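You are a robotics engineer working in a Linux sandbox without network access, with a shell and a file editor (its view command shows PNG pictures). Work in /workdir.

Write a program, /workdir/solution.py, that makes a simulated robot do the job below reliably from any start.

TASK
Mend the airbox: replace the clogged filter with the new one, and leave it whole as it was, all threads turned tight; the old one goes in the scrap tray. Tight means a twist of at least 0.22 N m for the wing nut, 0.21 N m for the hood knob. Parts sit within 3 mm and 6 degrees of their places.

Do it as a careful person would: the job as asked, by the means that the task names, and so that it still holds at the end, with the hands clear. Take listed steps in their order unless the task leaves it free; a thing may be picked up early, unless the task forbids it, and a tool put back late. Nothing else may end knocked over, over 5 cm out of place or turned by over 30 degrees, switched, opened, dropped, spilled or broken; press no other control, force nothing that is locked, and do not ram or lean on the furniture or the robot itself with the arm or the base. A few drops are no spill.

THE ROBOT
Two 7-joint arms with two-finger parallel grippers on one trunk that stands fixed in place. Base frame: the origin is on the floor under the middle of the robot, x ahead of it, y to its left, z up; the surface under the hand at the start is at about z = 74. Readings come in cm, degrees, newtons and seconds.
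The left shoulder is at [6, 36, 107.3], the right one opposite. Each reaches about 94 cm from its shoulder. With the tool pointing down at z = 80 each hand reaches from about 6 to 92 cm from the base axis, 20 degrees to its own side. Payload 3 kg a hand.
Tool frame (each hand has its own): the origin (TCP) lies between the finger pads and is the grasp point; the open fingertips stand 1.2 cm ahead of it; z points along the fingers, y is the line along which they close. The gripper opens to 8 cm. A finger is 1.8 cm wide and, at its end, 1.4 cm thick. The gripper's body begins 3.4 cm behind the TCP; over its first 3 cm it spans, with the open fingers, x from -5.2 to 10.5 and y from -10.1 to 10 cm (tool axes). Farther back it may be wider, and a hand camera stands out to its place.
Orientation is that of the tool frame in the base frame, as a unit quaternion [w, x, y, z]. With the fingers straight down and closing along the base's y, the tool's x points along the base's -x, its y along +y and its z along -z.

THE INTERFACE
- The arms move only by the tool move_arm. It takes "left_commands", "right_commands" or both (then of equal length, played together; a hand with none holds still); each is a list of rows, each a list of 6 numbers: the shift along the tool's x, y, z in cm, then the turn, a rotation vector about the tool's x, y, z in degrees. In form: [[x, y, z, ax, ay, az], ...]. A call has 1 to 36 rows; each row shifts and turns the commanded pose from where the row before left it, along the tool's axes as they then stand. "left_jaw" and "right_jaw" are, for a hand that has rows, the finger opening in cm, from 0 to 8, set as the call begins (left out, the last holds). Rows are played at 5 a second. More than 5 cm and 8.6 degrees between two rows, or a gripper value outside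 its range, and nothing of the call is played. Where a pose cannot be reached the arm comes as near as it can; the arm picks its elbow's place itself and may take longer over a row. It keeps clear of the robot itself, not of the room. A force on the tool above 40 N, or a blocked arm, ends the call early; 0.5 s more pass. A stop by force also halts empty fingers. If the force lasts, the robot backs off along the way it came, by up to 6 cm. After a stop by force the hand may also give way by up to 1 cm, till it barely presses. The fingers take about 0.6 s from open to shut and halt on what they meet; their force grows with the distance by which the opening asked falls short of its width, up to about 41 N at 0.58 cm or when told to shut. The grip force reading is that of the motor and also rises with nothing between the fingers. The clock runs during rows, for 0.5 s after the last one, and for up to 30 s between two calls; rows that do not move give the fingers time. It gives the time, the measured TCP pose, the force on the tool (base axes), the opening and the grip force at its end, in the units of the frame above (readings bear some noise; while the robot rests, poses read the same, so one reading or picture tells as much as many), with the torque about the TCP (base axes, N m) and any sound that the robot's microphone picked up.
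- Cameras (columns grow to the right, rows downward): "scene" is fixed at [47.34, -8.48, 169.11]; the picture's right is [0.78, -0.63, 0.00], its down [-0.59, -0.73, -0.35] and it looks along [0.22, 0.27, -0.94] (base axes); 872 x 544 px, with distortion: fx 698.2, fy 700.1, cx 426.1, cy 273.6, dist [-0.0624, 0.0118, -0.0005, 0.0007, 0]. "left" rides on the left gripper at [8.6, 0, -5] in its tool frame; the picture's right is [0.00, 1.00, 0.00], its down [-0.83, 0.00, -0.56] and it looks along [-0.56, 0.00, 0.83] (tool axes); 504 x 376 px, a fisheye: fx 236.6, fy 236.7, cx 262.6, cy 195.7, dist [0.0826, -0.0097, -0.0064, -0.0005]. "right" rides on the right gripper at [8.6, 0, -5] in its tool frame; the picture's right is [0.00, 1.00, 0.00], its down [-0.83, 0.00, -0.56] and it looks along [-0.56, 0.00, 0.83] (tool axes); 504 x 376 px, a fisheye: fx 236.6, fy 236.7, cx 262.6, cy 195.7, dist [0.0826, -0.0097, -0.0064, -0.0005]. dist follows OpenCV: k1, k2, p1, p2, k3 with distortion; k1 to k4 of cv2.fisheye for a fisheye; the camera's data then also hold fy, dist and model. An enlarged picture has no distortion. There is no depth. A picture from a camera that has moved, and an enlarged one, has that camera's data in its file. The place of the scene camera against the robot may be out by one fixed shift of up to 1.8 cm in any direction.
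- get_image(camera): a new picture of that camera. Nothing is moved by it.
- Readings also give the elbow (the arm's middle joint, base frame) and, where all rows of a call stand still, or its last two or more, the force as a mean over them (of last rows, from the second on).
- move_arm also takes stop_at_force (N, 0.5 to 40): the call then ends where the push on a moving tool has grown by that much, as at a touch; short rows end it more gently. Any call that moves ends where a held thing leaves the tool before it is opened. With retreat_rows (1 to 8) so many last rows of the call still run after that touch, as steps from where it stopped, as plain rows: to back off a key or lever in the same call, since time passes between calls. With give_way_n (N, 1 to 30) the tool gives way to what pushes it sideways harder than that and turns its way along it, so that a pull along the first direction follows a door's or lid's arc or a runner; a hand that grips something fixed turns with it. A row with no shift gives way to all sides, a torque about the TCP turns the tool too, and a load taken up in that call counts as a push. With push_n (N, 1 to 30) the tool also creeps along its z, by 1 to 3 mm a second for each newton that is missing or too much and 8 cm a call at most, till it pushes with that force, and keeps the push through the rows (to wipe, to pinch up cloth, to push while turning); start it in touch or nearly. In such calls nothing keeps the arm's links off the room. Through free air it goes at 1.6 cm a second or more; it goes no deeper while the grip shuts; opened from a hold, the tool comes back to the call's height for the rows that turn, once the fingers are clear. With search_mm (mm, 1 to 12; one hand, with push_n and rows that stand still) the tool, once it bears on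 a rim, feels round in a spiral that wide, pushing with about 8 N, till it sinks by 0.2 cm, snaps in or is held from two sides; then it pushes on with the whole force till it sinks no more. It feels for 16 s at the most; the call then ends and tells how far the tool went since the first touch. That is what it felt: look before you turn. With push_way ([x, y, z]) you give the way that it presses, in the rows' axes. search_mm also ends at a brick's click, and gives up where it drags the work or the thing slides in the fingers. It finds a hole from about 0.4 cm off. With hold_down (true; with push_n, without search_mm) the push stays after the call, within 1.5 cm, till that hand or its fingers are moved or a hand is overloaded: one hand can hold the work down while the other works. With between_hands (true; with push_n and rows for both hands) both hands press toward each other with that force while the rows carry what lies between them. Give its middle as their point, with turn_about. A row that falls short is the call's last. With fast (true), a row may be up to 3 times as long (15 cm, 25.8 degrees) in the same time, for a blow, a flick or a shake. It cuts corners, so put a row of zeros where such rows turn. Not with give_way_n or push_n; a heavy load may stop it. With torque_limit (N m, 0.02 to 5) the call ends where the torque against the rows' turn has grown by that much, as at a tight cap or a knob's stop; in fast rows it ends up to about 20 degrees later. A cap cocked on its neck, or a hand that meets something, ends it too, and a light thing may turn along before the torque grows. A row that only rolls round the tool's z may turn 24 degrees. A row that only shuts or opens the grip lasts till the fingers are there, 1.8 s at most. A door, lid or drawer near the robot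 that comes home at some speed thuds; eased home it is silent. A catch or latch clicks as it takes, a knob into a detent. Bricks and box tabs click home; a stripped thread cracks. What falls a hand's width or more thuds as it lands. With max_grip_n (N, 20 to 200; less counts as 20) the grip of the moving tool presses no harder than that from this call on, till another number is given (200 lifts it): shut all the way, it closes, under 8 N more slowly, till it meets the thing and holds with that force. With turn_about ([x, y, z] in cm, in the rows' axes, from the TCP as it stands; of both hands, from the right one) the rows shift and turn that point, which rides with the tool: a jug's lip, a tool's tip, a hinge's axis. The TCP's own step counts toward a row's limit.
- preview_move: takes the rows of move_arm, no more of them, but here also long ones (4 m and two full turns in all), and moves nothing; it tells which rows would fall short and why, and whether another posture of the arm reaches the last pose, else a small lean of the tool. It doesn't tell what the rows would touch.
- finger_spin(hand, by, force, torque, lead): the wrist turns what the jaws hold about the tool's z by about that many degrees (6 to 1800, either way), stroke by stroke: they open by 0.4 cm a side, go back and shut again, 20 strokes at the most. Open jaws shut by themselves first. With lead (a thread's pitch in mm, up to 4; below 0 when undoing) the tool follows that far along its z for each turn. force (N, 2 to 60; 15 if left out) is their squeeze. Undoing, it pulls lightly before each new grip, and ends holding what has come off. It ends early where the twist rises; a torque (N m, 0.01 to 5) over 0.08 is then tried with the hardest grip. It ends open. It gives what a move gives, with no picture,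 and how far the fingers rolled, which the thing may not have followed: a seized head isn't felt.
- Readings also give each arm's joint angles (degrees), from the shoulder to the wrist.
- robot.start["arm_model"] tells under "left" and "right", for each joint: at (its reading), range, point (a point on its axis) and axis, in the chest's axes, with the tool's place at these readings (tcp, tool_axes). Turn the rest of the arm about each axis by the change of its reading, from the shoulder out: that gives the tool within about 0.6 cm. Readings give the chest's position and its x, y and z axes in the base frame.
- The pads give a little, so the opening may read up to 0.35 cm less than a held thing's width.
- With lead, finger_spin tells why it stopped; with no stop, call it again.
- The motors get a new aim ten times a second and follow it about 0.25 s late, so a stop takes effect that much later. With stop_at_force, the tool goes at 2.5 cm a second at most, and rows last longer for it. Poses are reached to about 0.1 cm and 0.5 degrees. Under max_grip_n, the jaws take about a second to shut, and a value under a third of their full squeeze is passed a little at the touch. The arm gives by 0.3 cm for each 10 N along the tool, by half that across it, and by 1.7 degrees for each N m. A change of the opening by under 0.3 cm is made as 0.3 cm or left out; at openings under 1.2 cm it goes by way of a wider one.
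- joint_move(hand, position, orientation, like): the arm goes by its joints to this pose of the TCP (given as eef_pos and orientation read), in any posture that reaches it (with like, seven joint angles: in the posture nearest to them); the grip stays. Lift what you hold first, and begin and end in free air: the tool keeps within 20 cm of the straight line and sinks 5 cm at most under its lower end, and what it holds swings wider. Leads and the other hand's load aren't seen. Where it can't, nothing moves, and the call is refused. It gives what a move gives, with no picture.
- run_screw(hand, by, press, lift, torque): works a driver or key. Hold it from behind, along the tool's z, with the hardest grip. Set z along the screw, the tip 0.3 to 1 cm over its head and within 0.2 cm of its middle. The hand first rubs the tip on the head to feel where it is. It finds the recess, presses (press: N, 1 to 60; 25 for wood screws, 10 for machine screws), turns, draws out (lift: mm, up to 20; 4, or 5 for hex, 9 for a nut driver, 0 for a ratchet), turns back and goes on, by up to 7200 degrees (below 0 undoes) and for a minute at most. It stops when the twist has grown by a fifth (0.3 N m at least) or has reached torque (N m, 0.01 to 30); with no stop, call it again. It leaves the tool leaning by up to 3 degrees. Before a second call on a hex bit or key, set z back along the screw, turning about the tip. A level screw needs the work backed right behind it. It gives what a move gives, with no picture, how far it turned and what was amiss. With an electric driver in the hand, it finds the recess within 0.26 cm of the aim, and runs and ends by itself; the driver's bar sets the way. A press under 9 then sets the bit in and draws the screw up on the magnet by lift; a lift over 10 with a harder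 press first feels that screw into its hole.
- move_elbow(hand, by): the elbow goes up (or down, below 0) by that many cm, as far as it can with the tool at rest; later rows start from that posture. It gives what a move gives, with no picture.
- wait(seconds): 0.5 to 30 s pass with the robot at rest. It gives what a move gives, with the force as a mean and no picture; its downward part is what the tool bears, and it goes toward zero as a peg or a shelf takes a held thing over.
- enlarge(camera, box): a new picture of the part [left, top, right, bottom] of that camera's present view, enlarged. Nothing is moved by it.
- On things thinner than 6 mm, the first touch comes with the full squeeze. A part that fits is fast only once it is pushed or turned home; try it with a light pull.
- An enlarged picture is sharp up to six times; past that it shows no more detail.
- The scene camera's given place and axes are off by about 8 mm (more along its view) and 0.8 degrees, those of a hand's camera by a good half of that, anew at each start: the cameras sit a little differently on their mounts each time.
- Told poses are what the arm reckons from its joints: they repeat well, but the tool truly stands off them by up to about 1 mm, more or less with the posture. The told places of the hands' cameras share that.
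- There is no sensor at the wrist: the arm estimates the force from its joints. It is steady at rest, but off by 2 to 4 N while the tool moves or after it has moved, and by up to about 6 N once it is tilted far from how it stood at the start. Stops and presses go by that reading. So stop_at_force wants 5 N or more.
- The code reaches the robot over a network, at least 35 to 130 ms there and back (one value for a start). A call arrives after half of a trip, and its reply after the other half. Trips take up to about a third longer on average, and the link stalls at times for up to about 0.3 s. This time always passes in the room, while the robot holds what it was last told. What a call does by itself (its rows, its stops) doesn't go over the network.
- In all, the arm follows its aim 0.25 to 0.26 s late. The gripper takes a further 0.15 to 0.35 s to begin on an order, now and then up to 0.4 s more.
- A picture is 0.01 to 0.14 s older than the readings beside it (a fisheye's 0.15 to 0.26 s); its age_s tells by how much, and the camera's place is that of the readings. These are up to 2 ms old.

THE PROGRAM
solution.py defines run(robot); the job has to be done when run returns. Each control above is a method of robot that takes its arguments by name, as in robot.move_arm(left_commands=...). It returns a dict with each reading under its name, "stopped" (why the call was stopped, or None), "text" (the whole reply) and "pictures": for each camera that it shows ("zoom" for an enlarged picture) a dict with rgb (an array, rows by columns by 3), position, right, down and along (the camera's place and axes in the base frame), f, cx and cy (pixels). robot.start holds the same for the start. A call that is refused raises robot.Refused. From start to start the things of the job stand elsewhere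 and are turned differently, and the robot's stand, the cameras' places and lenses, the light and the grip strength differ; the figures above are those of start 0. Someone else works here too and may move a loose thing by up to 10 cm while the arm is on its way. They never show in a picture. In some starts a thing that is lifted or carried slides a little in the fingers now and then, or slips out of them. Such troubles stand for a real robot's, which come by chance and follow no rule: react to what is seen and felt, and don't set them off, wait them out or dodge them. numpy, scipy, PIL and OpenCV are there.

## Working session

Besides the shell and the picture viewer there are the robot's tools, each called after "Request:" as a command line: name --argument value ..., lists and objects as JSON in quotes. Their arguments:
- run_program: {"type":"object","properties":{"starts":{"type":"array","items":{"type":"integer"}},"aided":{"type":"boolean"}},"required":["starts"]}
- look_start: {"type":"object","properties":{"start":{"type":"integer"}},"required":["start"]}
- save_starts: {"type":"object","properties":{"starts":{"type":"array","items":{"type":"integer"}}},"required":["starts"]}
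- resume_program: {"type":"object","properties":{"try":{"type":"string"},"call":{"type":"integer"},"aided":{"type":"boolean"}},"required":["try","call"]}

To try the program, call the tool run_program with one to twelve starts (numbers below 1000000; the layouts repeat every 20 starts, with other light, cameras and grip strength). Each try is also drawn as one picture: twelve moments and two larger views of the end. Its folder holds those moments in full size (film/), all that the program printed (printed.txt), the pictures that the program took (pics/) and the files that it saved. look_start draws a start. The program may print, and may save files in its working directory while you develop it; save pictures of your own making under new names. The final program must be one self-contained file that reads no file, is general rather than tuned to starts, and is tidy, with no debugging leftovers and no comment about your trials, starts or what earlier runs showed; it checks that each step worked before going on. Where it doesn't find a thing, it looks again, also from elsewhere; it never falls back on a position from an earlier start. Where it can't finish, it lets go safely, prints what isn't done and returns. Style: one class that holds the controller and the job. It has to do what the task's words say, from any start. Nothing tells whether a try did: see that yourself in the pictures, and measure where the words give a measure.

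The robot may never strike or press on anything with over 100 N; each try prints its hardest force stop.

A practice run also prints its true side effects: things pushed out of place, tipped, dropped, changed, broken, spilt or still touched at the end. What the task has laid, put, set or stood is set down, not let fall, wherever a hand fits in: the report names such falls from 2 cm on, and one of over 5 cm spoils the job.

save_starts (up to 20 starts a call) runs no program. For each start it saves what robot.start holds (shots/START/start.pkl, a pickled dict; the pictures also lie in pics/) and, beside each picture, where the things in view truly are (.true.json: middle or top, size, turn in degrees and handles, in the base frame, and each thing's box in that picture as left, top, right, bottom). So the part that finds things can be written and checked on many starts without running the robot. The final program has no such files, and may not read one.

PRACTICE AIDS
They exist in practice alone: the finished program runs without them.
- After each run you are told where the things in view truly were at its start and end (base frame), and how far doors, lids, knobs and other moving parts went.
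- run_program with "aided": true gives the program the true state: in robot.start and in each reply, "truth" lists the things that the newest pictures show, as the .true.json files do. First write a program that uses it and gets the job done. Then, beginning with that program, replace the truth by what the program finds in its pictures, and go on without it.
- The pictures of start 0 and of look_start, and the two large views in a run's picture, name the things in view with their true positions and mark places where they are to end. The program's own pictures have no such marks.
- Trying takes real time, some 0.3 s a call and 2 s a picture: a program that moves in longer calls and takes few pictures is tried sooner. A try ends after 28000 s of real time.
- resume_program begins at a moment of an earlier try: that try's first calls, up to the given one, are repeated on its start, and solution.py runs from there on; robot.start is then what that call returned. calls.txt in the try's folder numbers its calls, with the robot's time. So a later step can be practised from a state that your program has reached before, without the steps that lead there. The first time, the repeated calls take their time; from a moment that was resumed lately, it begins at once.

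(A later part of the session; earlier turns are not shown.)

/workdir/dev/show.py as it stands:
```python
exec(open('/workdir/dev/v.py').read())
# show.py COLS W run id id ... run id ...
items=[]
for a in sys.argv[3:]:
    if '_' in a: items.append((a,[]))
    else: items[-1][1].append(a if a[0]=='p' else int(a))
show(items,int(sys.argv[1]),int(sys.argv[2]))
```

Request:
run_program --starts '[41,42,43,44,45,46,47,48,49,50,51,52]' --aided true

```text
start 41: the program ran to its end; ended at 1209 s after 621 calls; force stops 0; side effects: air nut is still touched; picture: runs/033_start41/film.png
truly, at the start (base frame, cm): new filter middle [55.6, -30.3, 77.7], turned -164.0 degrees; red airbox hood middle [50.0, -10.0, 83.5], turned -90.0 degrees; hood knob middle [50.0, -10.0, 88.4], turned -90.0 degrees; scrap tray top [52.5, 11.5, 75.8], turned -90.0 degrees; scrap tray middle [52.5, 11.5, 76.8], turned -90.0 degrees; airbox base middle [50.0, -10.0, 81.9], turned -90.0 degrees; airbox leaflet middle [73.0, -11.4, 87.3], turned -89.0 degrees
truly, at the end (base frame, cm): new filter middle [50.2, -10.0, 81.9], turned -90.0 degrees; filter retaining plate middle [50.0, -10.0, 84.6], turned -90.0 degrees; red airbox hood middle [38.8, -35.1, 79.3], turned 180.0 degrees; wing nut middle [41.6, -47.5, 107.2], turned -135.0 degrees; hood knob middle [38.6, -10.1, 76.3], turned 171.0 degrees; clogged filter middle [52.4, 11.4, 78.1], turned -1.0 degrees; scrap tray top [52.5, 11.5, 75.8], turned -90.0 degrees; scrap tray middle [52.5, 11.5, 76.8], turned -90.0 degrees
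Trying again to take off the wing nut: the wing nut slipped out of the fingers.
Trying again to take off the wing nut: the wing nut slipped out of the fingers.
Trying again to take off the wing nut: the left arm did not get through (stopped in row 12 (left hand): the arm was blocked (forearm on something outside); the commanded pose is now the measured one).
Trying again to fit the new filter: the left arm did not get through (stopped in row 7 (left hand): the arm was blocked (forearm on something outside); the commanded pose is now the measured one).
Trying again to fit the new filter: the new filter slipped out of the fingers.
Trying again to fit the new filter: the new filter is no longer where it was.
Trying again to fit the retaining plate: the retaining plate slipped out of the fingers.
Trying again to fit the wing nut: the wing nut slipped out of the fingers.
Stopped: there is no room to set down the wing nut. Not done: fit the wing nut, tighten the wing nut, fit the hood, fit the hood knob, tighten the hood knob, check that the old filter is still in the tray
The right hand could not withdraw: there is no room to set down the wing nut.

start 42: the program ran to its end; ended at 1515 s after 787 calls; force stops 0; side effects: none; picture: runs/033_start42/film.png
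truly, at the start (base frame, cm): new filter middle [64.6, -25.8, 77.7], turned 70.0 degrees; red airbox hood middle [70.0, -5.0, 83.5], turned -90.0 degrees; hood knob middle [70.0, -5.0, 88.4], turned -90.0 degrees; scrap tray top [72.5, 16.5, 75.8], turned -90.0 degrees; scrap tray middle [72.5, 16.5, 76.8], turned -90.0 degrees; airbox base middle [70.0, -5.0, 81.9], turned -90.0 degrees; airbox board middle [65.5, -5.0, 75.2], turned -90.0 degrees
truly, at the end (base frame, cm): new filter middle [64.6, -25.8, 77.7], turned 70.0 degrees; red airbox hood middle [70.0, -5.0, 83.5], turned -90.0 degrees; hood knob middle [67.6, -5.1, 88.4], turned 83.0 degrees; scrap tray top [72.5, 16.5, 75.8], turned -90.0 degrees
Trying again to take off the hood knob: the hood knob slipped out of the fingers.
Trying again to take off the hood knob: the hood knob was not found.
Trying again to take off the hood knob: the hood knob was not found.
Trying again to take off the hood knob: the hood knob was not found.
Trying again to take off the hood knob: the hood knob was not found.
Trying again to take off the hood knob: the hood knob was not found.
Trying again to take off the hood knob: the hood knob was not found.
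Trying again to take off the hood knob: the hood knob was not found.
Trying again to take off the hood knob: the hood knob was not found.
Stopped: could not take off the hood knob. Not done: take off the hood knob, take off the hood, take off the wing nut, take off the retaining plate, put the old filter in the tray, fit the new filter, fit the retaining plate, fit the wing nut, tighten the wing nut, fit the hood, fit the hood knob, tighten the hood knob, check that the old filter is still in the tray

start 43: the program ran to its end; ended at 1942 s after 1003 calls; force stops 0; side effects: none; picture: runs/033_start43/film.png
truly, at the start (base frame, cm): new filter middle [69.5, -8.9, 77.7], turned -30.0 degrees; red airbox hood middle [70.0, 5.0, 83.5], turned -90.0 degrees; hood knob middle [70.0, 5.0, 88.4], turned -90.0 degrees; scrap tray top [72.5, 26.5, 75.8], turned -90.0 degrees; scrap tray middle [72.5, 26.5, 76.8], turned -90.0 degrees; airbox base middle [70.0, 5.0, 81.9], turned -90.0 degrees; airbox board middle [65.5, 5.0, 75.2], turned -90.0 degrees
truly, at the end (base frame, cm): red airbox hood middle [70.1, 5.0, 83.5], turned -90.0 degrees; hood knob middle [58.5, 7.6, 76.3], turned -82.0 degrees; clogged filter middle [72.4, 26.5, 78.1], turned 1.0 degrees; scrap tray top [72.5, 26.5, 75.8], turned -90.0 degrees
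Trying again to take off the hood knob: the hood knob slipped out of the fingers.
Trying again to take off the hood: the hood slipped out of the fingers.
Trying again to take off the wing nut: the wing nut slipped out of the fingers.
Trying again to take off the wing nut: the wing nut slipped out of the fingers.
Trying again to take off the retaining plate: the retaining plate slipped out of the fingers.
Trying again to put the old filter in the tray: the old filter slipped out of the fingers.
Trying again to fit the wing nut: the wing nut slipped out of the fingers.
Trying again to fit the hood knob: the hood knob slipped out of the fingers.
Trying again to fit the hood knob: the hood knob is no longer where it was.
Trying again to fit the hood knob: the hood knob slipped out of the fingers.
Stopped: could not fit the hood knob. Not done: fit the hood knob, tighten the hood knob, check that the old filter is still in the tray

start 44: the program ran to its end; ended at 1077 s after 543 calls; force stops 0; side effects: none; picture: runs/033_start44/film.png
truly, at the start (base frame, cm): new filter middle [77.3, -7.9, 77.7], turned 151.0 degrees; red airbox hood middle [70.0, 5.0, 83.5], turned -90.0 degrees; hood knob middle [70.0, 5.0, 88.4], turned -90.0 degrees; scrap tray top [72.5, 26.5, 75.8], turned -90.0 degrees; airbox base middle [70.0, 5.0, 81.9], turned -90.0 degrees; airbox board middle [65.5, 5.0, 75.2], turned -90.0 degrees; scrap tray middle [72.5, 26.5, 76.8], turned -90.0 degrees
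truly, at the end (base frame, cm): new filter middle [84.7, -0.4, 76.2], turned -71.0 degrees; filter retaining plate middle [58.3, 25.0, 76.2], turned 0.0 degrees; red airbox hood middle [56.9, -1.2, 79.3], turned 30.0 degrees; wing nut middle [60.5, 15.2, 76.1], turned -81.0 degrees; hood knob middle [53.6, 11.8, 76.3], turned 144.0 degrees; clogged filter middle [72.4, 26.6, 78.1], turned 0.0 degrees; scrap tray top [72.5, 26.5, 75.8], turned -90.0 degrees
Trying again to take off the hood: the hood slipped out of the fingers.
Trying again to take off the wing nut: the wing nut slipped out of the fingers.
Trying again to put the old filter in the tray: the old filter slipped out of the fingers.
Trying again to fit the new filter: the new filter slipped out of the fingers.
Trying again to fit the new filter: no hand can take the new filter as it lies.
Trying again to fit the new filter: no hand can take the new filter as it lies.
Trying again to fit the new filter: no hand can take the new filter as it lies.
Trying again to fit the new filter: no hand can take the new filter as it lies.
Trying again to fit the new filter: no hand can take the new filter as it lies.
Trying again to fit the new filter: no hand can take the new filter as it lies.
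Trying again to fit the new filter: no hand can take the new filter as it lies.
Trying again to fit the new filter: no hand can take the new filter as it lies.
Trying again to fit the new filter: no hand can take the new filter as it lies.
Stopped: could not fit the new filter. Not done: fit the new filter, fit the retaining plate, fit the wing nut, tighten the wing nut, fit the hood, fit the hood knob, tighten the hood knob, check that the old filter is still in the tray

start 45: the program ran to its end; ended at 654 s after 315 calls; force stops 0; side effects: air nut is still touched; picture: runs/033_start45/film.png
truly, at the start (base frame, cm): new filter middle [65.3, -22.0, 77.7], turned -179.0 degrees; red airbox hood middle [60.0, -10.0, 83.5], turned -90.0 degrees; hood knob middle [60.0, -10.0, 88.4], turned -90.0 degrees; scrap tray top [62.5, 11.5, 75.8], turned -90.0 degrees; scrap tray middle [62.5, 11.5, 76.8], turned -90.0 degrees; airbox base middle [60.0, -10.0, 81.9], turned -90.0 degrees; airbox board middle [55.5, -10.0, 75.2], turned -90.0 degrees
truly, at the end (base frame, cm): new filter middle [65.3, -22.0, 77.7], turned -179.0 degrees; filter retaining plate middle [60.0, -10.1, 84.6], turned -90.0 degrees; red airbox hood middle [49.5, -30.5, 79.3], turned -172.0 degrees; wing nut middle [42.1, 37.2, 107.1], turned -171.0 degrees; hood knob middle [51.3, -10.1, 76.3], turned -179.0 degrees; clogged filter middle [59.9, -10.1, 81.9], turned -90.0 degrees; scrap tray top [62.5, 11.5, 75.8], turned -90.0 degrees
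Trying again to take off the hood knob: the hood knob slipped out of the fingers.
Trying again to take off the hood: the hood slipped out of the fingers.
Trying again to take off the wing nut: the wing nut slipped out of the fingers.
Trying again to take off the wing nut: no hand can take the wing nut as it lies.
Stopped: there is no room to set down the wing nut. Not done: take off the wing nut, take off the retaining plate, put the old filter in the tray, fit the new filter, fit the retaining plate, fit the wing nut, tighten the wing nut, fit the hood, fit the hood knob, tighten the hood knob, check that the old filter is still in the tray
The left hand could not withdraw: there is no room to set down the wing nut.

start 46: the program ran to its end; ended at 1093 s after 565 calls; force stops 0; side effects: air nut is still touched; picture: runs/033_start46/film.png
truly, at the start (base frame, cm): new filter middle [69.8, -25.5, 77.7], turned -80.0 degrees; red airbox hood middle [70.0, -10.0, 83.5], turned -90.0 degrees; hood knob middle [70.0, -10.0, 88.4], turned -90.0 degrees; scrap tray top [72.5, 11.5, 75.8], turned -90.0 degrees; scrap tray middle [72.5, 11.5, 76.8], turned -90.0 degrees; airbox base middle [70.0, -10.0, 81.9], turned -90.0 degrees; airbox board middle [65.5, -10.0, 75.2], turned -90.0 degrees
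truly, at the end (base frame, cm): new filter middle [69.9, -9.9, 81.9], turned -89.0 degrees; filter retaining plate middle [69.9, -10.0, 84.6], turned -90.0 degrees; red airbox hood middle [58.3, 10.0, 79.3], turned -180.0 degrees; wing nut middle [41.8, -46.8, 107.3], turned 156.0 degrees; hood knob middle [58.6, -10.0, 76.3], turned -128.0 degrees; clogged filter middle [72.5, 11.7, 78.1], turned -90.0 degrees; scrap tray top [72.5, 11.5, 75.8], turned -90.0 degrees
Trying again to take off the hood knob: the hood knob slipped out of the fingers.
Trying again to take off the wing nut: the wing nut slipped out of the fingers.
Trying again to fit the new filter: the new filter slipped out of the fingers.
Trying again to fit the wing nut: the wing nut slipped out of the fingers.
Stopped: there is no room to set down the wing nut. Not done: fit the wing nut, tighten the wing nut, fit the hood, fit the hood knob, tighten the hood knob, check that the old filter is still in the tray
The right hand could not withdraw: there is no room to set down the wing nut.

start 47: the program ran to its end; ended at 903 s after 452 calls; force stops 0; side effects: none; picture: runs/033_start47/film.png
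truly, at the start (base frame, cm): new filter middle [53.6, -31.2, 77.7], turned 12.0 degrees; red airbox hood middle [50.0, -5.0, 83.5], turned -90.0 degrees; hood knob middle [50.0, -5.0, 88.4], turned -90.0 degrees; scrap tray top [52.5, 16.5, 75.8], turned -90.0 degrees; scrap tray middle [52.5, 16.5, 76.8], turned -90.0 degrees; airbox leaflet middle [76.7, -1.4, 87.3], turned -86.0 degrees; airbox base middle [50.0, -5.0, 81.9], turned -90.0 degrees; airbox board middle [45.5, -5.0, 75.2], turned -90.0 degrees
truly, at the end (base frame, cm): new filter middle [53.6, -31.3, 77.7], turned 12.0 degrees; filter retaining plate middle [45.0, 3.8, 76.2], turned -51.0 degrees; red airbox hood middle [35.1, -23.9, 79.3], turned 79.0 degrees; wing nut middle [38.6, 4.9, 76.1], turned -91.0 degrees; hood knob middle [41.9, -4.9, 76.3], turned 112.0 degrees; clogged filter middle [52.5, 16.5, 78.1], turned 0.0 degrees; scrap tray top [52.5, 16.5, 75.8], turned -90.0 degrees; airbox base middle [49.9, -5.0, 81.9], turned -90.0 degrees; airbox board middle [45.5, -5.0, 75.2], turned -90.0 degrees; airbox leaflet middle [76.7, -1.4, 87.3], turned -86.0 degrees; scrap tray middle [52.5, 16.5, 76.8], turned -90.0 degrees
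Trying again to take off the hood knob: the hood knob slipped out of the fingers.
Trying again to take off the hood: the hood slipped out of the fingers.
Trying again to take off the wing nut: the wing nut slipped out of the fingers.
Trying again to take off the wing nut: the wing nut slipped out of the fingers.
Trying again to take off the retaining plate: the retaining plate slipped out of the fingers.
Trying again to fit the new filter: the new filter slipped out of the fingers.
Trying again to fit the new filter: the right arm did not get through (it fell short).
Trying again to fit the new filter: the right arm did not get through (it fell short).
Trying again to fit the new filter: the right arm did not get through (it fell short).
Trying again to fit the new filter: the right arm did not get through (it fell short).
Trying again to fit the new filter: the right arm did not get through (it fell short).
Trying again to fit the new filter: the right arm did not get through (it fell short).
Trying again to fit the new filter: the right arm did not get through (it fell short).
Trying again to fit the new filter: the right arm did not get through (it fell short).
Trying again to fit the new filter: the right arm did not get through (it fell short).
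Stopped: could not fit the new filter. Not done: fit the new filter, fit the retaining plate, fit the wing nut, tighten the wing nut, fit the hood, fit the hood knob, tighten the hood knob, check that the old filter is still in the tray
The right hand could not withdraw: the right arm did not get through (it fell short).

start 48: the program ran to its end; ended at 1610 s after 804 calls; force stops 0; side effects: none; picture: runs/033_start48/film.png
truly, at the start (base frame, cm): new filter middle [65.8, -28.0, 77.7], turned -125.0 degrees; red airbox hood middle [70.0, -10.0, 83.5], turned -90.0 degrees; hood knob middle [70.0, -10.0, 88.4], turned -90.0 degrees; scrap tray top [72.5, 11.5, 75.8], turned -90.0 degrees; scrap tray middle [72.5, 11.5, 76.8], turned -90.0 degrees; airbox base middle [70.0, -10.0, 81.9], turned -90.0 degrees; airbox board middle [65.5, -10.0, 75.2], turned -90.0 degrees
truly, at the end (base frame, cm): new filter middle [70.1, -10.1, 81.9], turned -91.0 degrees; filter retaining plate middle [70.0, -9.9, 84.6], turned -92.0 degrees; red airbox hood middle [64.0, -2.9, 78.3], turned -135.0 degrees; wing nut middle [70.0, -10.0, 86.1], turned -70.0 degrees; hood knob middle [51.3, -23.8, 76.3], turned 25.0 degrees; clogged filter middle [72.5, 11.5, 78.1], turned -151.0 degrees; scrap tray top [72.5, 11.5, 75.8], turned -90.0 degrees
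Trying again to take off the hood: the hood slipped out of the fingers.
Trying again to put the old filter in the tray: the old filter slipped out of the fingers.
Trying again to fit the new filter: the new filter slipped out of the fingers.
Trying again to fit the hood: the hood slipped out of the fingers.
Trying again to fit the hood: the fingers did not close squarely on the hood.
Trying again to fit the hood: the fingers did not close squarely on the hood.
Trying again to fit the hood: the fingers did not close squarely on the hood.
Trying again to fit the hood: the hand touched something on its way in.
Trying again to fit the hood: the fingers did not close squarely on the hood.
Trying again to fit the hood: the hand touched something on its way in.
Trying again to fit the hood: the hand touched something on its way in.
Trying again to fit the hood: the hand touched something on its way in.
Trying again to fit the hood: the hand touched something on its way in.
Stopped: could not fit the hood. Not done: fit the hood, fit the hood knob, tighten the hood knob, check that the old filter is still in the tray

start 49: the program ran to its end; ended at 666 s after 316 calls; force stops 0; side effects: air nut is still touched; picture: runs/033_start49/film.png
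truly, at the start (base frame, cm): new filter middle [45.7, -24.7, 77.7], turned -33.0 degrees; red airbox hood middle [50.0, -5.0, 83.5], turned -90.0 degrees; hood knob middle [50.0, -5.0, 88.4], turned -90.0 degrees; scrap tray top [52.5, 16.5, 75.8], turned -90.0 degrees; airbox base middle [50.0, -5.0, 81.9], turned -90.0 degrees; airbox leaflet middle [75.6, -3.9, 87.3], turned -85.0 degrees; airbox board middle [45.5, -5.0, 75.2], turned -90.0 degrees; scrap tray middle [52.5, 16.5, 76.8], turned -90.0 degrees
truly, at the end (base frame, cm): new filter middle [45.7, -24.7, 77.7], turned -33.0 degrees; filter retaining plate middle [49.9, -5.0, 84.6], turned -88.0 degrees; red airbox hood middle [42.3, 8.1, 79.3], turned -31.0 degrees; wing nut middle [41.9, -44.3, 107.3], turned 169.0 degrees; hood knob middle [38.4, -5.0, 76.3], turned -123.0 degrees; clogged filter middle [49.9, -5.0, 81.9], turned -89.0 degrees; scrap tray top [52.5, 16.5, 75.8], turned -90.0 degrees; scrap tray middle [52.5, 16.5, 76.8], turned -90.0 degrees
Trying again to take off the hood: the hood slipped out of the fingers.
Trying again to take off the wing nut: the wing nut slipped out of the fingers.
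Stopped: there is no room to set down the wing nut. Not done: take off the wing nut, take off the retaining plate, put the old filter in the tray, fit the new filter, fit the retaining plate, fit the wing nut, tighten the wing nut, fit the hood, fit the hood knob, tighten the hood knob, check that the old filter is still in the tray
The right hand could not withdraw: there is no room to set down the wing nut.

start 50: the program ran to its end; ended at 911 s after 469 calls; force stops 0; side effects: air old is still touched; picture: runs/033_start50/film.png
truly, at the start (base frame, cm): new filter middle [68.5, -7.7, 77.7], turned 99.0 degrees; red airbox hood middle [60.0, 10.0, 83.5], turned -90.0 degrees; hood knob middle [60.0, 10.0, 88.4], turned -90.0 degrees; scrap tray top [62.5, 31.5, 75.8], turned -90.0 degrees; scrap tray middle [62.5, 31.5, 76.8], turned -90.0 degrees; airbox base middle [60.0, 10.0, 81.9], turned -90.0 degrees; airbox board middle [55.5, 10.0, 75.2], turned -90.0 degrees; airbox leaflet middle [83.9, 13.6, 87.3], turned -88.0 degrees
truly, at the end (base frame, cm): new filter middle [68.5, -7.7, 77.7], turned 99.0 degrees; filter retaining plate middle [48.2, 18.6, 76.2], turned 156.0 degrees; red airbox hood middle [48.3, -9.9, 79.3], turned -180.0 degrees; wing nut middle [54.9, 14.4, 76.1], turned 122.0 degrees; hood knob middle [48.6, 10.2, 76.3], turned -125.0 degrees; clogged filter middle [42.4, -37.1, 106.2], turned -1.0 degrees; scrap tray top [62.5, 31.5, 75.8], turned -90.0 degrees; scrap tray middle [62.5, 31.5, 76.8], turned -90.0 degrees; spark plug packet middle [53.0, -62.5, 75.0], turned -6.0 degrees
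Trying again to take off the hood knob: the hood knob slipped out of the fingers.
Trying again to take off the hood: the hood slipped out of the fingers.
Trying again to take off the wing nut: the wing nut slipped out of the fingers.
Trying again to take off the retaining plate: the retaining plate slipped out of the fingers.
Trying again to put the old filter in the tray: the old filter slipped out of the fingers.
Stopped: there is no room to set down the old filter. Not done: put the old filter in the tray, fit the new filter, fit the retaining plate, fit the wing nut, tighten the wing nut, fit the hood, fit the hood knob, tighten the hood knob, check that the old filter is still in the tray
The right hand could not withdraw: there is no room to set down the old filter.

start 51: the program ran to its end; ended at 2118 s after 1066 calls; force stops 0; side effects: none; picture: runs/033_start51/film.png
truly, at the start (base frame, cm): new filter middle [64.4, -26.3, 77.7], turned 124.0 degrees; red airbox hood middle [65.0, -5.0, 83.5], turned -90.0 degrees; hood knob middle [65.0, -5.0, 88.4], turned -90.0 degrees; scrap tray top [67.5, 16.5, 75.8], turned -90.0 degrees; scrap tray middle [67.5, 16.5, 76.8], turned -90.0 degrees; airbox base middle [65.0, -5.0, 81.9], turned -90.0 degrees
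truly, at the end (base frame, cm): red airbox hood middle [65.1, -5.1, 83.5], turned 87.0 degrees; hood knob middle [65.0, -5.0, 88.4], turned 53.0 degrees; clogged filter middle [67.5, 16.6, 78.1], turned -90.0 degrees; scrap tray top [67.5, 16.5, 75.8], turned -90.0 degrees
Trying again to take off the hood: the hood slipped out of the fingers.
Trying again to take off the wing nut: the wing nut slipped out of the fingers.
Trying again to take off the wing nut: the wing nut slipped out of the fingers.
Trying again to put the old filter in the tray: the old filter slipped out of the fingers.
Trying again to fit the new filter: the new filter slipped out of the fingers.
Trying again to fit the hood knob: the hood knob slipped out of the fingers.
Trying again to fit the hood knob: the hand touched something on its way in.
Done: the airbox has its new filter and is closed tight; the old filter is in the tray.

start 52: the program ran to its end; ended at 3449 s after 1532 calls; force stops 0; side effects: none; picture: runs/033_start52/film.png
truly, at the start (base frame, cm): new filter middle [66.5, -15.0, 77.7], turned 91.0 degrees; red airbox hood middle [70.0, 5.0, 83.5], turned -90.0 degrees; hood knob middle [70.0, 5.0, 88.4], turned -90.0 degrees; scrap tray top [72.5, 26.5, 75.8], turned -90.0 degrees; scrap tray middle [72.5, 26.5, 76.8], turned -90.0 degrees; airbox base middle [70.0, 5.0, 81.9], turned -90.0 degrees; airbox board middle [65.5, 5.0, 75.2], turned -90.0 degrees
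truly, at the end (base frame, cm): new filter middle [70.0, 5.1, 81.9], turned 90.0 degrees; filter retaining plate middle [70.0, 5.1, 84.6], turned -90.0 degrees; red airbox hood middle [69.3, 7.5, 85.6], turned -90.0 degrees; hood knob middle [58.5, 5.2, 76.3], turned 173.0 degrees; clogged filter middle [72.5, 26.7, 78.1], turned -91.0 degrees; scrap tray top [72.5, 26.5, 75.8], turned -90.0 degrees
Trying again to take off the retaining plate: the retaining plate slipped out of the fingers.
Trying again to put the old filter in the tray: the old filter slipped out of the fingers.
Trying again to fit the new filter: the new filter slipped out of the fingers.
Trying again to fit the new filter: the new filter slipped out of the fingers.
Trying again to fit the retaining plate: the retaining plate slipped out of the fingers.
Trying again to fit the hood: the hood slipped out of the fingers.
Trying again to fit the hood: the hood was not found.
Trying again to fit the hood: the hood was not found.
Trying again to fit the hood: the hood was not found.
Trying again to fit the hood: the hood was not found.
Trying again to fit the hood: the hood was not found.
Trying again to fit the hood: the hood was not found.
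Trying again to fit the hood: the hood was not found.
Trying again to fit the hood: the hood was not found.
Trying again to fit the hood: the hood was not found.
Stopped: could not fit the hood. Not done: fit the hood, fit the hood knob, tighten the hood knob, check that the old filter is still in the tray
```

```bash
cd /workdir; for r in 41 45 46 49 50; do echo "== $r"; grep -v "twist\|fit#.*recognise" runs/033_start$r/dev.txt | tail -14 | cut -c1-230; done
```

```text
== 41
   grip left wing nut [38.59 -0.25 76.87  0.72 -0.    0.  ] e [ 0.03 -0.01  0.03] w [3.29] h -0.00
[586 1151s 1066r]   DROP wing nut travel 0.30 [-8.02  6.87 14.27]
   release wing nut [42.06 -3.26 91.1   0.53  0.07  0.1 ] [-8.01  6.95 14.25] F [-2.4, -0.1, -1.0]
[588 1153s 1067r]   !! the wing nut slipped out of the fingers
[588 1153s 1067r] STEP 10 fit the wing nut
   found wing nut [-4.73 -1.72  0.67] err [ 0.1  -0.12  0.02] yaw 88 tilt 90/90
   plan right rough w3.70 [ 44.87 -11.6   77.07   0.   -20.     0.  ] 0.9s
      fit#114 pick NUT [106] m 0.70 [ 45.42 -11.84  76.16] yaw 60.2 tilt 90.2
   grip right wing nut [ 44.87 -11.6   77.07   0.   -20.     0.  ] e [-0.06  0.01  0.03] w [2.46] h 0.67
   HANDOVER right
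      fit#115 check_hold NUT [107] m 0.32 [ 42.36 -47.74 106.87] yaw 131.8 tilt 79.5
      fit#116 check_hold NUT [107] m 0.80 [ 42.12 -48.   107.01] yaw 119.4 tilt 70.1
   hold wing nut change [ 0.16 -0.54 -0.2  -1.76  1.29 13.88] err [ 0.09 -0.08  0.05] yaw -15 tilt 70/71
[621 1209s 1128r] END
== 45
   release wing nut [57.74 -8.13 91.03 29.49 -0.03  0.08] [-2.17  1.92 14.21] F [1.2, -1.0, -0.2]
[274 584s 545r]   !! the wing nut slipped out of the fingers
[274 584s 545r] STEP 5 take off the wing nut
   found wing nut [-2.13  2.25 -0.  ] err [ 2.05 -5.59  0.13] yaw -18 tilt 0/132
[284 600s 556r]   !! no hand can take the wing nut as it lies
[284 600s 556r] STEP 5 take off the wing nut
   found wing nut [-4.57  7.37  1.11] err [-0.01 -0.07 -0.02] yaw 0 tilt 133/132
   plan left rough w2.30 [ 55.7   -2.37  76.8  -60.   -10.     0.  ] 5.5s
      fit#52 pick NUT [47] m 0.85 [55.44 -2.51 76.48] yaw 47.2 tilt 133.3
   grip left wing nut [ 55.7   -2.37  76.8  -60.   -10.     0.  ] e [-0.04 -0.    0.04] w [1.48] h 1.11
   HANDOVER left
      fit#53 check_hold NUT [48] m 0.72 [ 42.29  36.8  107.41] yaw 78.2 tilt 123.9
   hold wing nut change [-0.04  0.15  0.03 -2.24  8.93  7.62] err [-0.04  0.18 -0.11] yaw -21 tilt 124/126
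[315 654s 601r] END
== 46
      fit#111 pick NUT [103] m 0.82 [ 63.45 -14.2   75.43] yaw -98.0 tilt 0.0
   grip right wing nut [ 63.45 -14.17  76.95  15.   -20.     0.  ] e [-0.   -0.02  0.01] w [1.3] h 0.00
[542 1057s 1012r]   DROP wing nut lift 0.52 [-6.92 -4.39  1.2 ]
   release wing nut [ 63.03 -14.29  78.17  15.   -20.     0.  ] [-6.95 -4.4   1.31] F [1.6, -1.4, -2.9]
[544 1059s 1014r]   !! the wing nut slipped out of the fingers
[544 1059s 1014r] STEP 10 fit the wing nut
   found wing nut [-6.95 -4.32  0.  ] err [-0.04  0.08  0.08] yaw 0 tilt 0/0
   plan right rough w1.50 [ 63.06 -14.22  76.95  -0.   -20.     0.  ] 2.8s
      fit#114 pick NUT [106] m 0.83 [ 63.11 -14.27  75.44] yaw -95.6 tilt 0.1
   grip right wing nut [ 63.06 -14.22  76.95  -0.   -20.     0.  ] e [ 0.06  0.01 -0.04] w [1.36] h 0.00
   HANDOVER right
      fit#115 check_hold NUT [107] m 0.51 [ 41.34 -46.91 106.78] yaw -99.7 tilt 24.1
   hold wing nut change [ 0.   -0.05 -0.06  2.06  4.2   4.55] err [-0.15 -0.1   0.16] yaw 14 tilt 24/22
[565 1093s 1051r] END
== 49
      fit#47 comes_free PLATE [38] m 0.77 [49.94 -4.98 83.87] yaw 91.3 tilt 0.0
      fit#48 comes_free PLATE [39] m 0.81 [49.94 -4.96 83.88] yaw 91.5 tilt 0.1
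[285 615s 565r]   DROP wing nut travel 0.21 [-2.29 -1.57 14.33]
   release wing nut [ 47.61  -6.54  91.11 173.01   0.    -0.02] [-2.28 -1.51 14.33] F [-0.6, 1.5, -0.4]
[287 617s 566r]   !! the wing nut slipped out of the fingers
[287 617s 566r] STEP 5 take off the wing nut
   found wing nut [-13.39   4.39   0.68] err [-0.03  0.02  0.03] yaw 84 tilt 89/90
   plan right rough w2.20 [ 36.34  -0.05  76.83  15.   -10.    -0.  ] 2.5s
      fit#52 pick NUT [46] m 0.43 [36.3  -0.66 76.11] yaw 20.7 tilt 89.0
   grip right wing nut [ 36.34  -0.05  76.83  15.   -10.    -0.  ] e [ 0.05 -0.02  0.05] w [1.28] h 0.68
   HANDOVER right
      fit#53 check_hold NUT [47] m 0.62 [ 41.91 -44.97 107.31] yaw 1.6 tilt 90.0
   hold wing nut change [0.02 0.02 0.04 3.13 2.32 7.69] err [0.   0.07 0.  ] yaw -77 tilt 90/95
[316 666s 611r] END
== 50
   found old filter [-11.19  22.8    2.17] err [ 0.02 -0.08  0.09] yaw -1 tilt 90/90
   plan left pinch w4.60 [51.14 35.07 78.76  1.32 50.   -0.  ] 1.2s
      fit#91 pick FILTER [84] m 0.93 [48.78 32.8  77.64] yaw -178.5 tilt 89.6
   grip left old filter [51.14 35.07 78.76  1.32 50.   -0.  ] e [ 0.01 -0.01 -0.01] w [4.58] h 2.17
   HANDOVER left
      fit#92 check_hold FILTER [85] m 0.86 [ 41.31  44.61 105.3 ] yaw 178.9 tilt 89.0
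   hold old filter change [-0.05 -0.07  0.02 -0.7  -0.03  0.16] err [-0.02 -0.1   0.07] yaw -1 tilt 89/90
   swing left True z [ 0.29 -0.81 -0.51] x [ 0.71 -0.17  0.68] [ 53 -19 -21 148  92  26  99] [  7.  40. 140.] e [-0.03 -0.03  0.05  0.31 -0.03 -0.03]
   swing right True z [ 0.29  0.81 -0.51] x [ 0.89 -0.43 -0.17] [ 99 -47 -72 154 -39   0 -94] [ 17. -56. 131.] e [ 0.06  0.   -0.   -0.03 -0.1  -0.05]
   grip right old filter [ 47.94   3.32 106.75 154.29  -9.78 -58.6 ] e [-0.06 -0.02 -0.  ] w [4.35] h 29.20
   release old filter [  46.74    7.12  106.8  -193.74   42.76   45.29] [-10.48  -3.66  29.21] F [-0.4, 2.0, 2.7]
   swing left True z [ 0.  0. -1.] x [-1.  0. -0.] [-25 -31   7 148   4  63 -20] [ -2.  31. 139.] e [ 0.01  0.01 -0.02  0.   -0.23  0.  ]
   swing right True z [ 0.  0. -1.] x [-1.  0. -0.] [  1 -34  -2 150  -1  64  -1] [ -5. -36. 138.] e [ 0.05 -0.01  0.   -0.11 -0.23 -0.11]
[469 911s 885r] END
```

```bash
cd /workdir; grep -v "twist" runs/033_start47/dev.txt | grep -A22 "DROP new" | cut -c1-200; grep -A12 "^3[89][0-9] " runs/033_start47/moves.txt | tail -22 | head -12 | cut -c1-260; echo; grep -B6 -A3 "forearm" runs/033_start41/dev.txt | cut -c1-200; grep -B4 -A2 " stop " runs/033_start41/moves.txt | grep -B3 -A1 "left.*\(travel\|park\|rise\).* stop" | cut -c1-260
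```

```text
[439 891s 835r]   DROP new filter lift 0.75 [  3.61 -26.35  10.64]
      TEXT ['heard: thud']
   release new filter [ 52.36 -31.46  89.74  12.06 -25.    -0.  ] [  3.61 -26.21  10.68] F [-1.3, 0.1, -0.1]
[441 893s 836r]   !! the new filter slipped out of the fingers
[441 893s 836r] STEP 8 fit the new filter
[443 895s 837r]   !! the right arm did not get through (it fell short)
[443 895s 837r] STEP 8 fit the new filter
[444 896s 838r]   !! the right arm did not get through (it fell short)
[444 896s 838r] STEP 8 fit the new filter
[445 897s 838r]   !! the right arm did not get through (it fell short)
[445 897s 838r] STEP 8 fit the new filter
[446 898s 839r]   !! the right arm did not get through (it fell short)
[446 898s 839r] STEP 8 fit the new filter
[447 899s 840r]   !! the right arm did not get through (it fell short)
[447 899s 840r] STEP 8 fit the new filter
[448 899s 840r]   !! the right arm did not get through (it fell short)
[448 899s 840r] STEP 8 fit the new filter
[449 900s 841r]   !! the right arm did not get through (it fell short)
[449 900s 841r] STEP 8 fit the new filter
[450 901s 841r]   !! the right arm did not get through (it fell short)
[450 901s 841r] STEP 8 fit the new filter
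[451 902s 842r]   !! the right arm did not get through (it fell short)
[452 903s 842r] END
383 ELBOW right [20.59, -33.19, 136.42] 784.8
386 ELBOW right [18.49, -30.3, 136.89] 791.1
387 right move False d [ -7.98 -39.5   15.09 -90.     0.     0.  ] e [-0.01 -0.19 -0.09] [-0.23  0.    0.  ]  [0.0, 1.5, 2.4] [-18 -32   4 149   3  64 -16] [ -3. -32. 138.] [ 42.  -44.5 108.    0.    0.    0. ]
388 left move False d [  8.01 -39.52 -16.59 -91.41 -25.     0.  ] e [ 0.08 -0.02 -0.03] [0.41 0.33 0.24]  [0.9, 0.3, -0.6] [ 29  14   8 130  41  28 -90] [ 19.  28. 136.] [ 50.01  -0.03  91.41 -91.41 -25.     0.  ]
391 left move False d [0. 0. 0. 0. 0. 0.] e [-0.02  0.04  0.02] [-0.18  0.1   0.2 ]  [1.0, 0.4, -0.7] [ 29  13   9 131  42  27 -90] [ 19.  28. 136.] [ 50.01  -0.03  91.41 -91.41 -25.     0.  ]
392 left move False d [-0.09 -3.79 -8.13  0.    0.    0.  ] e [0.05 0.02 0.02] [-0.18  0.1   0.2 ]  [0.4, -0.4, 0.1] [ 30  27  13 124  47  18 -94] [ 24.  24. 132.] [ 49.92  -3.81  83.29 -91.41 -25.     0.  ]
394 left move True d [ 0.    0.   10.05  0.    0.    0.  ] e [-0.05  0.01  0.06] [-0.12 -0.32  0.11]  [1.7, 0.4, -1.0] [ 31  14  10 127  38  28 -84] [ 18.  27. 136.] [ 49.92  -3.81  93.34 -91.41 -25.     0.  ]
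395 left move True d [ 1.29 20.31  0.04 91.42 -0.4   0.09] e [-0.03  0.1  -0.03] [ 0.56 -0.37  0.02]  [1.0, -0.2, 0.6] [ 47  -1 -29 149 -51  10  67] [ 14.  34. 139.] [ 51.21  16.5   93.37   0.   -25.4    0.09]
396 left move True d [ 0.    0.   -9.84  0.    0.    0.  ] e [ 0.05 -0.01 -0.01] [0.34 0.11 0.07]  [0.9, 0.6, 0.2] [ 60  24 -45 139 -82  -8 105] [ 20.  23. 134.] [ 51.21  16.5   83.53   0.   -25.4    0.09]
399 left move True d [-0.1   0.01  0.   -0.05 -0.08 -0.04] e [ 0.07 -0.   -0.02] [0.42 0.08 0.1 ]  [1.1, -0.1, -0.3] [ 64  25 -49 140 -82 -10 106] [ 20.  22. 134.] [ 51.11  16.51  83.53  -0.05 -25.48   0.05]
400 left move True d [ 0.    0.   -2.25  0.    0.    0.  ] e [0.09 0.01 0.02] [ 0.3  -0.06  0.13]  [1.6, 0.8, 0.1] [ 72  35 -56 141 -66 -18  96] [ 19.  17. 131.] [ 51.11  16.51  81.29  -0.05 -25.48   0.05]
401 left move True d [ 0.   0.  -2.4  0.   0.   0. ] e [0. 0. 0.] [ 0. -0.  0.] stop [1.6, 0.5, 0.8] [ 71  38 -53 142 -57 -21  89] [ 20.  16. 129.] [ 51.2   16.55  79.5   -0.22 -25.54  -0.07]

   found wing nut [-0.04 -0.04 10.5 ] err [ 0.06 -0.18  0.1 ] yaw 0 tilt 0/0
   plan left usual w3.28 [ 50.06 -10.18  87.37  15.5   -0.    -0.  ] 1.9s
   grip left wing nut [  50.06  -10.18   87.37 -164.5     0.      0.  ] e [-0.03 -0.03 -0.04] w [3.29] h 10.50
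   release wing nut [ 50.06 -10.18  87.42  30.68   0.     0.  ] [-0.13  0.02 10.46] F [-2.1, 2.8, 0.0]
[298 628s 593r]   !! the wing nut slipped out of the fingers
[298 628s 593r] STEP 5 take off the wing nut
      stop: stopped in row 12 (left hand): the arm was blocked (forearm on something outside); the com
[301 634s 596r]   !! the left arm did not get through (stopped in row 12 (left hand): the arm was blocked (forearm on something outside); the commanded pose is now the measured one)
[301 634s 596r] STEP 5 take off the wing nut
      fit#53 recognise NUT [43, 44] m 0.82 [ 50.06 -10.15  85.92] yaw -35.2 tilt 0.3
      fit#54 recognise NUT [43, 44] m 0.83 [ 50.07 -10.15  85.92] yaw -35.3 tilt 0.0
--
      fit#76 recognise TRAY [62, 63] m 0.80 [52.55 11.32 75.45] yaw -90.1 tilt 0.0
   found scrap tray [ 2.45 21.46 -0.  ] err [ 0.05 -0.18  0.05] yaw -0 tilt 0/0
      fit#77 recognise FILTER [64, 65] m 0.88 [52.44 11.24 75.81] yaw 179.3 tilt 0.2
      fit#78 recognise FILTER [64, 65] m 0.88 [52.44 11.25 75.81] yaw 179.3 tilt 0.0
   found old filter [ 2.33 21.38  0.36] err [ 0.04 -0.15  0.01] yaw 0 tilt 0/0
[428 875s 811r] STEP 8 fit the new filter
      stop: stopped in row 7 (left hand): the arm was blocked (forearm on something outside); the comm
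[429 881s 814r]   !! the left arm did not get through (stopped in row 7 (left hand): the arm was blocked (forearm on something outside); the commanded pose is now the measured one)
[429 881s 814r] STEP 8 fit the new filter
      fit#79 recognise FILTER [66, 67] m 0.88 [ 55.64 -30.48  75.39] yaw 16.5 tilt 0.1
      fit#80 recognise FILTER [66, 67] m 0.83 [ 55.63 -30.47  75.45] yaw 16.5 tilt 0.0
```

```bash
cd /workdir; grep -A32 "DROP" runs/033_start42/dev.txt | cut -c1-150 | head -42; grep -A40 "DROP hood" runs/033_start52/dev.txt | cut -c1-150 | head -36
```

```text
[151 315s 329r]   DROP hood knob travel 0.22 [-2.52 -0.11 14.22]
   release hood knob [ 67.64  -5.03  91.1  150.82  -0.02   0.01] [-2.62 -0.08 14.22] F [-0.2, -1.4, 0.6]
[153 318s 330r]   !! the hood knob slipped out of the fingers
[153 318s 330r] STEP 3 take off the hood knob
      fit#31 recognise KNOB [26, 27] m 0.02 [67.59 -5.1  75.52] yaw -70.3 tilt 0.3
      fit#32 recognise KNOB [29] m 0.35 [44.51 16.3  75.55] yaw 90.3 tilt 90.0
      fit#33 recognise KNOB [29] m 0.37 [44.42 16.33 75.58] yaw 91.6 tilt 92.1
      fit#34 recognise KNOB [30] m 0.38 [44.33 23.67 75.55] yaw 84.3 tilt 90.0
      fit#35 recognise KNOB [30] m 0.42 [44.3  23.63 75.51] yaw 82.5 tilt 89.5
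      fit#36 recognise KNOB [31] m 0.35 [44.71 27.22 75.55] yaw -84.2 tilt 90.7
      fit#37 recognise KNOB [31] m 0.38 [44.13 27.1  74.73] yaw 22.8 tilt 43.3
      fit#38 recognise KNOB [33] m 0.26 [ 81.16 -18.98  74.66] yaw -118.7 tilt 42.6
      fit#39 recognise KNOB [33] m 0.15 [ 82.55 -19.48  75.62] yaw -70.3 tilt 97.8
      fit#40 recognise KNOB [34] m 0.11 [69.78 12.47 75.49] yaw -120.5 tilt 0.2
      fit#41 recognise KNOB [34] m 0.11 [69.93 12.74 75.95] yaw 50.4 tilt 1.8
      fit#42 recognise KNOB [35] m 0.18 [ 81.53 -16.44  74.66] yaw -121.2 tilt 42.6
      fit#43 recognise KNOB [35] m 0.20 [ 81.5  -17.31  74.66] yaw -49.4 tilt 49.9
      fit#44 recognise KNOB [37] m 0.27 [45.32  2.84 75.55] yaw -60.5 tilt 90.1
      fit#45 recognise KNOB [37] m 0.36 [43.29  1.96 74.88] yaw -0.6 tilt 45.8
      fit#46 recognise KNOB [38] m 0.52 [44.92 14.7  75.56] yaw -84.3 tilt 90.4
      fit#47 recognise KNOB [39, 40] m 0.19 [45.84 15.72 74.96] yaw -81.0 tilt 95.0
      fit#48 recognise KNOB [42] m 0.48 [42.35 30.84 75.54] yaw 107.4 tilt 89.3
      fit#49 recognise KNOB [43, 44] m 0.07 [43.36 32.   75.12] yaw 100.0 tilt 87.9
      fit#50 recognise KNOB [46] m 0.55 [68.52  9.06 76.07] yaw -0.7 tilt 43.5
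      fit#51 recognise KNOB [47, 48] m 0.18 [68.71 10.23 76.44] yaw -0.1 tilt 43.9
      fit#52 recognise KNOB [50] m 0.12 [69.67 10.91 76.08] yaw -26.6 tilt 43.5
      fit#53 recognise KNOB [50] m 0.13 [70.48 10.37 76.97] yaw -167.0 tilt 82.5
      fit#54 recognise KNOB [51] m 0.13 [69.29 11.34 76.09] yaw -70.8 tilt 43.8
      fit#55 recognise KNOB [51] m 0.17 [70.79 11.69 76.26] yaw 93.6 tilt 44.6
      fit#56 recognise KNOB [52] m 0.15 [70.37 10.86 76.07] yaw -0.6 tilt 44.1
      fit#57 recognise KNOB [52] m 0.12 [70.11 11.17 76.04] yaw -71.1 tilt 38.2
      fit#58 recognise KNOB [53, 54] m 0.11 [69.68 -5.1  88.68] yaw -121.6 tilt 94.4
[233 455s 505r]   !! the hood knob was not found
[733 1457s 1480r]   DROP hood travel 0.94 [-0.61  1.3  14.24]
   release hood [ 69.37   6.23  95.56 -85.63   0.11  -0.11] [-0.65  1.25 14.24] F [-1.3, 0.5, 0.6]
[735 1459s 1482r]   !! the hood slipped out of the fingers
[735 1459s 1482r] STEP 12 fit the hood
      fit#137 recognise HOOD [124, 125] m 0.24 [71.07  6.13 78.77] yaw -137.2 tilt 4.0
      fit#138 locate_base BASE [124, 125] m 0.36 [70.02  5.1  75.51] yaw 89.3 tilt 0.0
   base left [0.05 0.04 0.  ] err [ 0.02 -0.01  0.11] yaw 0 tilt 0/0
      fit#139 recognise HOOD [127] m 0.38 [80.39  5.78 78.39] yaw -143.3 tilt 90.9
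      fit#140 recognise HOOD [127] m 0.36 [75.49  7.88 82.29] yaw 149.1 tilt 132.0
      fit#141 recognise HOOD [128] m 0.41 [ 84.08 -14.56  83.24] yaw -92.1 tilt 141.0
      fit#142 recognise HOOD [128] m 0.49 [ 84.54 -14.77  83.66] yaw -36.0 tilt 162.4
      fit#143 recognise HOOD [129, 130] m 0.19 [ 86.45 -15.69  84.29] yaw -83.6 tilt 154.5
      fit#144 recognise HOOD [132] m 0.43 [71.96 10.23 75.49] yaw -68.3 tilt 0.8
      fit#145 recognise HOOD [132] m 0.42 [71.88 10.24 75.51] yaw -68.3 tilt 0.0
      fit#146 recognise HOOD [133, 134] m 0.16 [71.38  9.64 75.58] yaw 87.2 tilt 4.7
      fit#147 recognise HOOD [136] m 0.33 [75.56 20.43 78.41] yaw -0.3 tilt 91.4
      fit#148 recognise HOOD [136] m 0.37 [74.47 17.39 82.43] yaw 157.1 tilt 154.5
      fit#149 recognise HOOD [137] m 0.19 [81.06 23.69 82.  ] yaw -88.1 tilt 177.5
      fit#150 recognise HOOD [137] m 0.17 [76.76 18.5  76.63] yaw 119.1 tilt 93.8
      fit#151 recognise HOOD [138] m 0.42 [36.82 18.46 77.12] yaw 91.7 tilt 92.0
      fit#152 recognise HOOD [139, 140] m 0.12 [37.41 19.15 77.78] yaw 96.8 tilt 92.4
      fit#153 recognise HOOD [142] m 0.21 [84.57 -4.07 82.03] yaw -35.8 tilt 177.2
      fit#154 recognise HOOD [142] m 0.21 [84.37 -3.03 82.2 ] yaw 133.3 tilt 169.4
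      fit#155 recognise HOOD [143] m 0.34 [72.46  1.   78.44] yaw 114.7 tilt 91.4
      fit#156 recognise HOOD [143] m 0.43 [74.28  2.94 83.71] yaw 101.3 tilt 145.7
      fit#157 recognise HOOD [144, 145] m 0.20 [75.32  3.59 84.5 ] yaw 90.3 tilt 145.8
      fit#158 recognise HOOD [147] m 0.38 [76.89 15.56 78.44] yaw -80.5 tilt 91.7
      fit#159 recognise HOOD [147] m 0.44 [75.79 14.58 78.89] yaw -98.4 tilt 101.6
      fit#160 recognise HOOD [148, 149] m 0.13 [76.44 14.79 79.17] yaw -96.1 tilt 105.4
      fit#161 recognise HOOD [151] m 0.27 [74.19  1.79 78.42] yaw -1.6 tilt 91.6
      fit#162 recognise HOOD [151] m 0.29 [71.61  1.18 77.55] yaw 19.2 tilt 87.7
      fit#163 recognise HOOD [152] m 0.23 [73.39  3.34 83.01] yaw 93.9 tilt 137.2
      fit#164 recognise HOOD [152] m 0.30 [72.64  3.35 81.61] yaw 97.0 tilt 120.6
      fit#165 recognise HOOD [153] m 0.27 [81.58 15.76 77.13] yaw 75.6 tilt 92.3
      fit#166 recognise HOOD [153] m 0.31 [88.61 13.81 75.84] yaw -100.7 tilt 77.8
      fit#167 recognise HOOD [154, 155] m 0.32 [68.49  8.85 88.57] yaw -101.0 tilt 158.9
```

```bash
cd /workdir; python3 dev/show.py 4 400 033_start42 p26 p27 58 033_start52 p124 p125 167 033_start48 p120 p121; grep "^44[0-4] " runs/033_start47/moves.txt | cut -c1-260; grep -B2 -A1 "^\(301\|429\) " runs/033_start41/moves.txt | cut -c1-260; grep -A45 "DROP hood travel" runs/033_start48/dev.txt | tail -46 | grep -v "recognise\|STEP" | cut -c1-170 | tail -28
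```

```text
442 right move False d [0.   0.   1.34 0.   0.   0.  ] e [ 0.01 -0.05  0.04] [-0.07  0.03 -0.15]  [-1.0, 0.8, 1.1] [ -48   18   65  134  127  -20 -133] [ 20. -41. 136.] [ 52.36 -31.46  91.08  12.06 -25.    -0.  ]
443 right move False d [ 1.22  0.2   1.83 32.94 25.    0.  ] e [0. 0. 0.] [ 0.  0. -0.]  [-0.1, 0.6, 0.7] [ -30   22   40  117  164  -33 -188] [ 24. -40. 134.] [ 52.86 -31.5   91.91  26.35 -14.71  -0.14]
444 right move False d [ 0.73  0.24  1.   18.65 14.71  0.14] e [0. 0. 0.] [ 0. -0.  0.]  [-0.3, 0.8, 0.5] [ -30   22   40  117  164  -33 -188] [ 24. -40. 134.] [ 52.85 -31.5   91.89  26.24 -14.72  -0.13]
299 left move False d [0.   0.   3.43 0.   0.   0.  ] e [-0.06  0.04 -0.04] [-0.28  0.16  0.08]  [-1.6, 1.5, -0.6] [ 75  31 -32 106  21  49  64] [ 16.  16. 131.] [ 50.06 -10.18  90.85  30.68   0.     0.  ]
300 ELBOW left [17.2, 17.02, 131.41] 630.4
301 left move False d [ -8.06  47.11  17.15 -30.68   0.     0.  ] e [0. 0. 0.] [-0.  0. -0.] stop [-1.8, 0.3, 0.6] [ 53 -23 -32 147 -15  54  43] [  6.  43. 139.] [ 44.48  21.21 102.22   9.76  -0.14   0.33]
302 ELBOW left [4.69, 40.8, 139.59] 635.3
--
423 left move False d [ 0.03 -0.    0.    0.    0.    0.  ] e [ 0.01  0.08 -0.07] [ 0.32 -0.    0.  ]  [0.6, 1.1, 0.1] [ 55   9 -28 131   7  41 -67] [ 16.  28. 137.] [ 52.58  11.33  92.95 -90.     0.     0.  ]
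426 left move False d [ 0.  0.  0. 90.  0.  0.] e [ 0.03  0.08 -0.04] [0.11 0.12 0.  ]  [0.1, 0.9, -0.3] [ 68  11 -40 131  11  41  20] [ 15.  27. 137.] [52.58 11.33 92.95  0.    0.    0.  ]
429 left move False d [-10.58  25.6   15.05   0.     0.     0.  ] e [0. 0. 0.] [0. 0. 0.] stop [-0.7, -1.6, 1.2] [ 53 -19 -37 146 -15  50  27] [  7.  42. 139.] [ 47.14  24.37 100.33  -0.46  -0.11   0.  ]
430 ELBOW left [6.4, 39.01, 139.81] 882.5
   plan right pinch w0.55 [ 55.04  -1.1   78.03 137.34  50.     0.  ] 0.2s
      fit#114 pick HOOD [100] m 0.63 [58.47  2.26 78.01] yaw 46.0 tilt 85.6
   grip right hood [ 55.04  -1.1   78.03 137.34  50.     0.  ] e [-0.01  0.   -0.03] w [0.0, 2.4] h 2.54
[663 1309s 1343r]   !! the fingers did not close squarely on the hood
   found hood [-10.99  11.47   3.24] err [ 0.03 -0.13  0.34] yaw -1 tilt 91/90
   plan right pinch w0.55 [ 56.17  -2.22  78.76 144.29  50.     0.  ] 0.3s
      fit#116 pick HOOD [103] m 0.62 [59.14  1.45 78.69] yaw 53.8 tilt 90.3
   grip right hood [ 56.17  -2.22  78.76 144.29  50.     0.  ] e [ 0.05 -0.05  0.  ] w [0.0, 2.4] h 3.24
[681 1348s 1375r]   !! the fingers did not close squarely on the hood
   found hood [-10.15  10.79   3.31] err [ 0.11 -0.05  0.44] yaw 1 tilt 90/90
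   plan right pinch w0.55 [ 57.42  -3.21  78.72 150.55  50.    -0.  ] 0.4s
      fit#118 pick HOOD [106] m 0.59 [59.99  0.69 78.72] yaw 59.8 tilt 90.2
   grip right hood [ 57.42  -3.21  78.72 150.55  50.    -0.  ] e [-0.01  0.06  0.05] w [0.0, 2.4] h 3.31
[699 1389s 1410r]   !! the fingers did not close squarely on the hood
   found hood [-9.3  10.23  3.26] err [ 0.08 -0.07  0.35] yaw -1 tilt 91/90
   plan right pinch w0.55 [ 58.54  -3.93  78.78 154.43  50.    -0.  ] 0.4s
      fit#120 pick HOOD [109] m 0.62 [60.78  0.13 78.69] yaw 64.0 tilt 90.4
      stop: stopped in row 20 (right hand): the force on the tool changed by as much as was asked; the
[715 1427s 1440r]   !! the hand touched something on its way in
   found hood [-9.31 10.21  3.26] err [ 0.07 -0.09  0.34] yaw -1 tilt 91/90
   plan right pinch w0.55 [ 62.54   4.44  78.66 154.48  50.    -0.  ] 0.4s
      fit#122 pick HOOD [112] m 0.51 [60.93  0.32 78.67] yaw 63.2 tilt 90.7
   grip right hood [ 62.54   4.44  78.66 154.48  50.    -0.  ] e [-0.02  0.01  0.02] w [0.0, 2.4] h 3.26
[734 1470s 1478r]   !! the fingers did not close squarely on the hood
   found hood [-8.34 10.05  2.52] err [ 0.27 -0.2   0.07] yaw 2 tilt 84/90
   plan right pinch w0.55 [ 58.42  -3.27  77.88 137.52  50.    -0.  ] 0.2s
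      fit#124 pick HOOD [115] m 0.58 [61.9   0.06 77.97] yaw 45.3 tilt 84.5
      stop: stopped in row 22 (right hand): the force on the tool changed by as much as was asked; the
```

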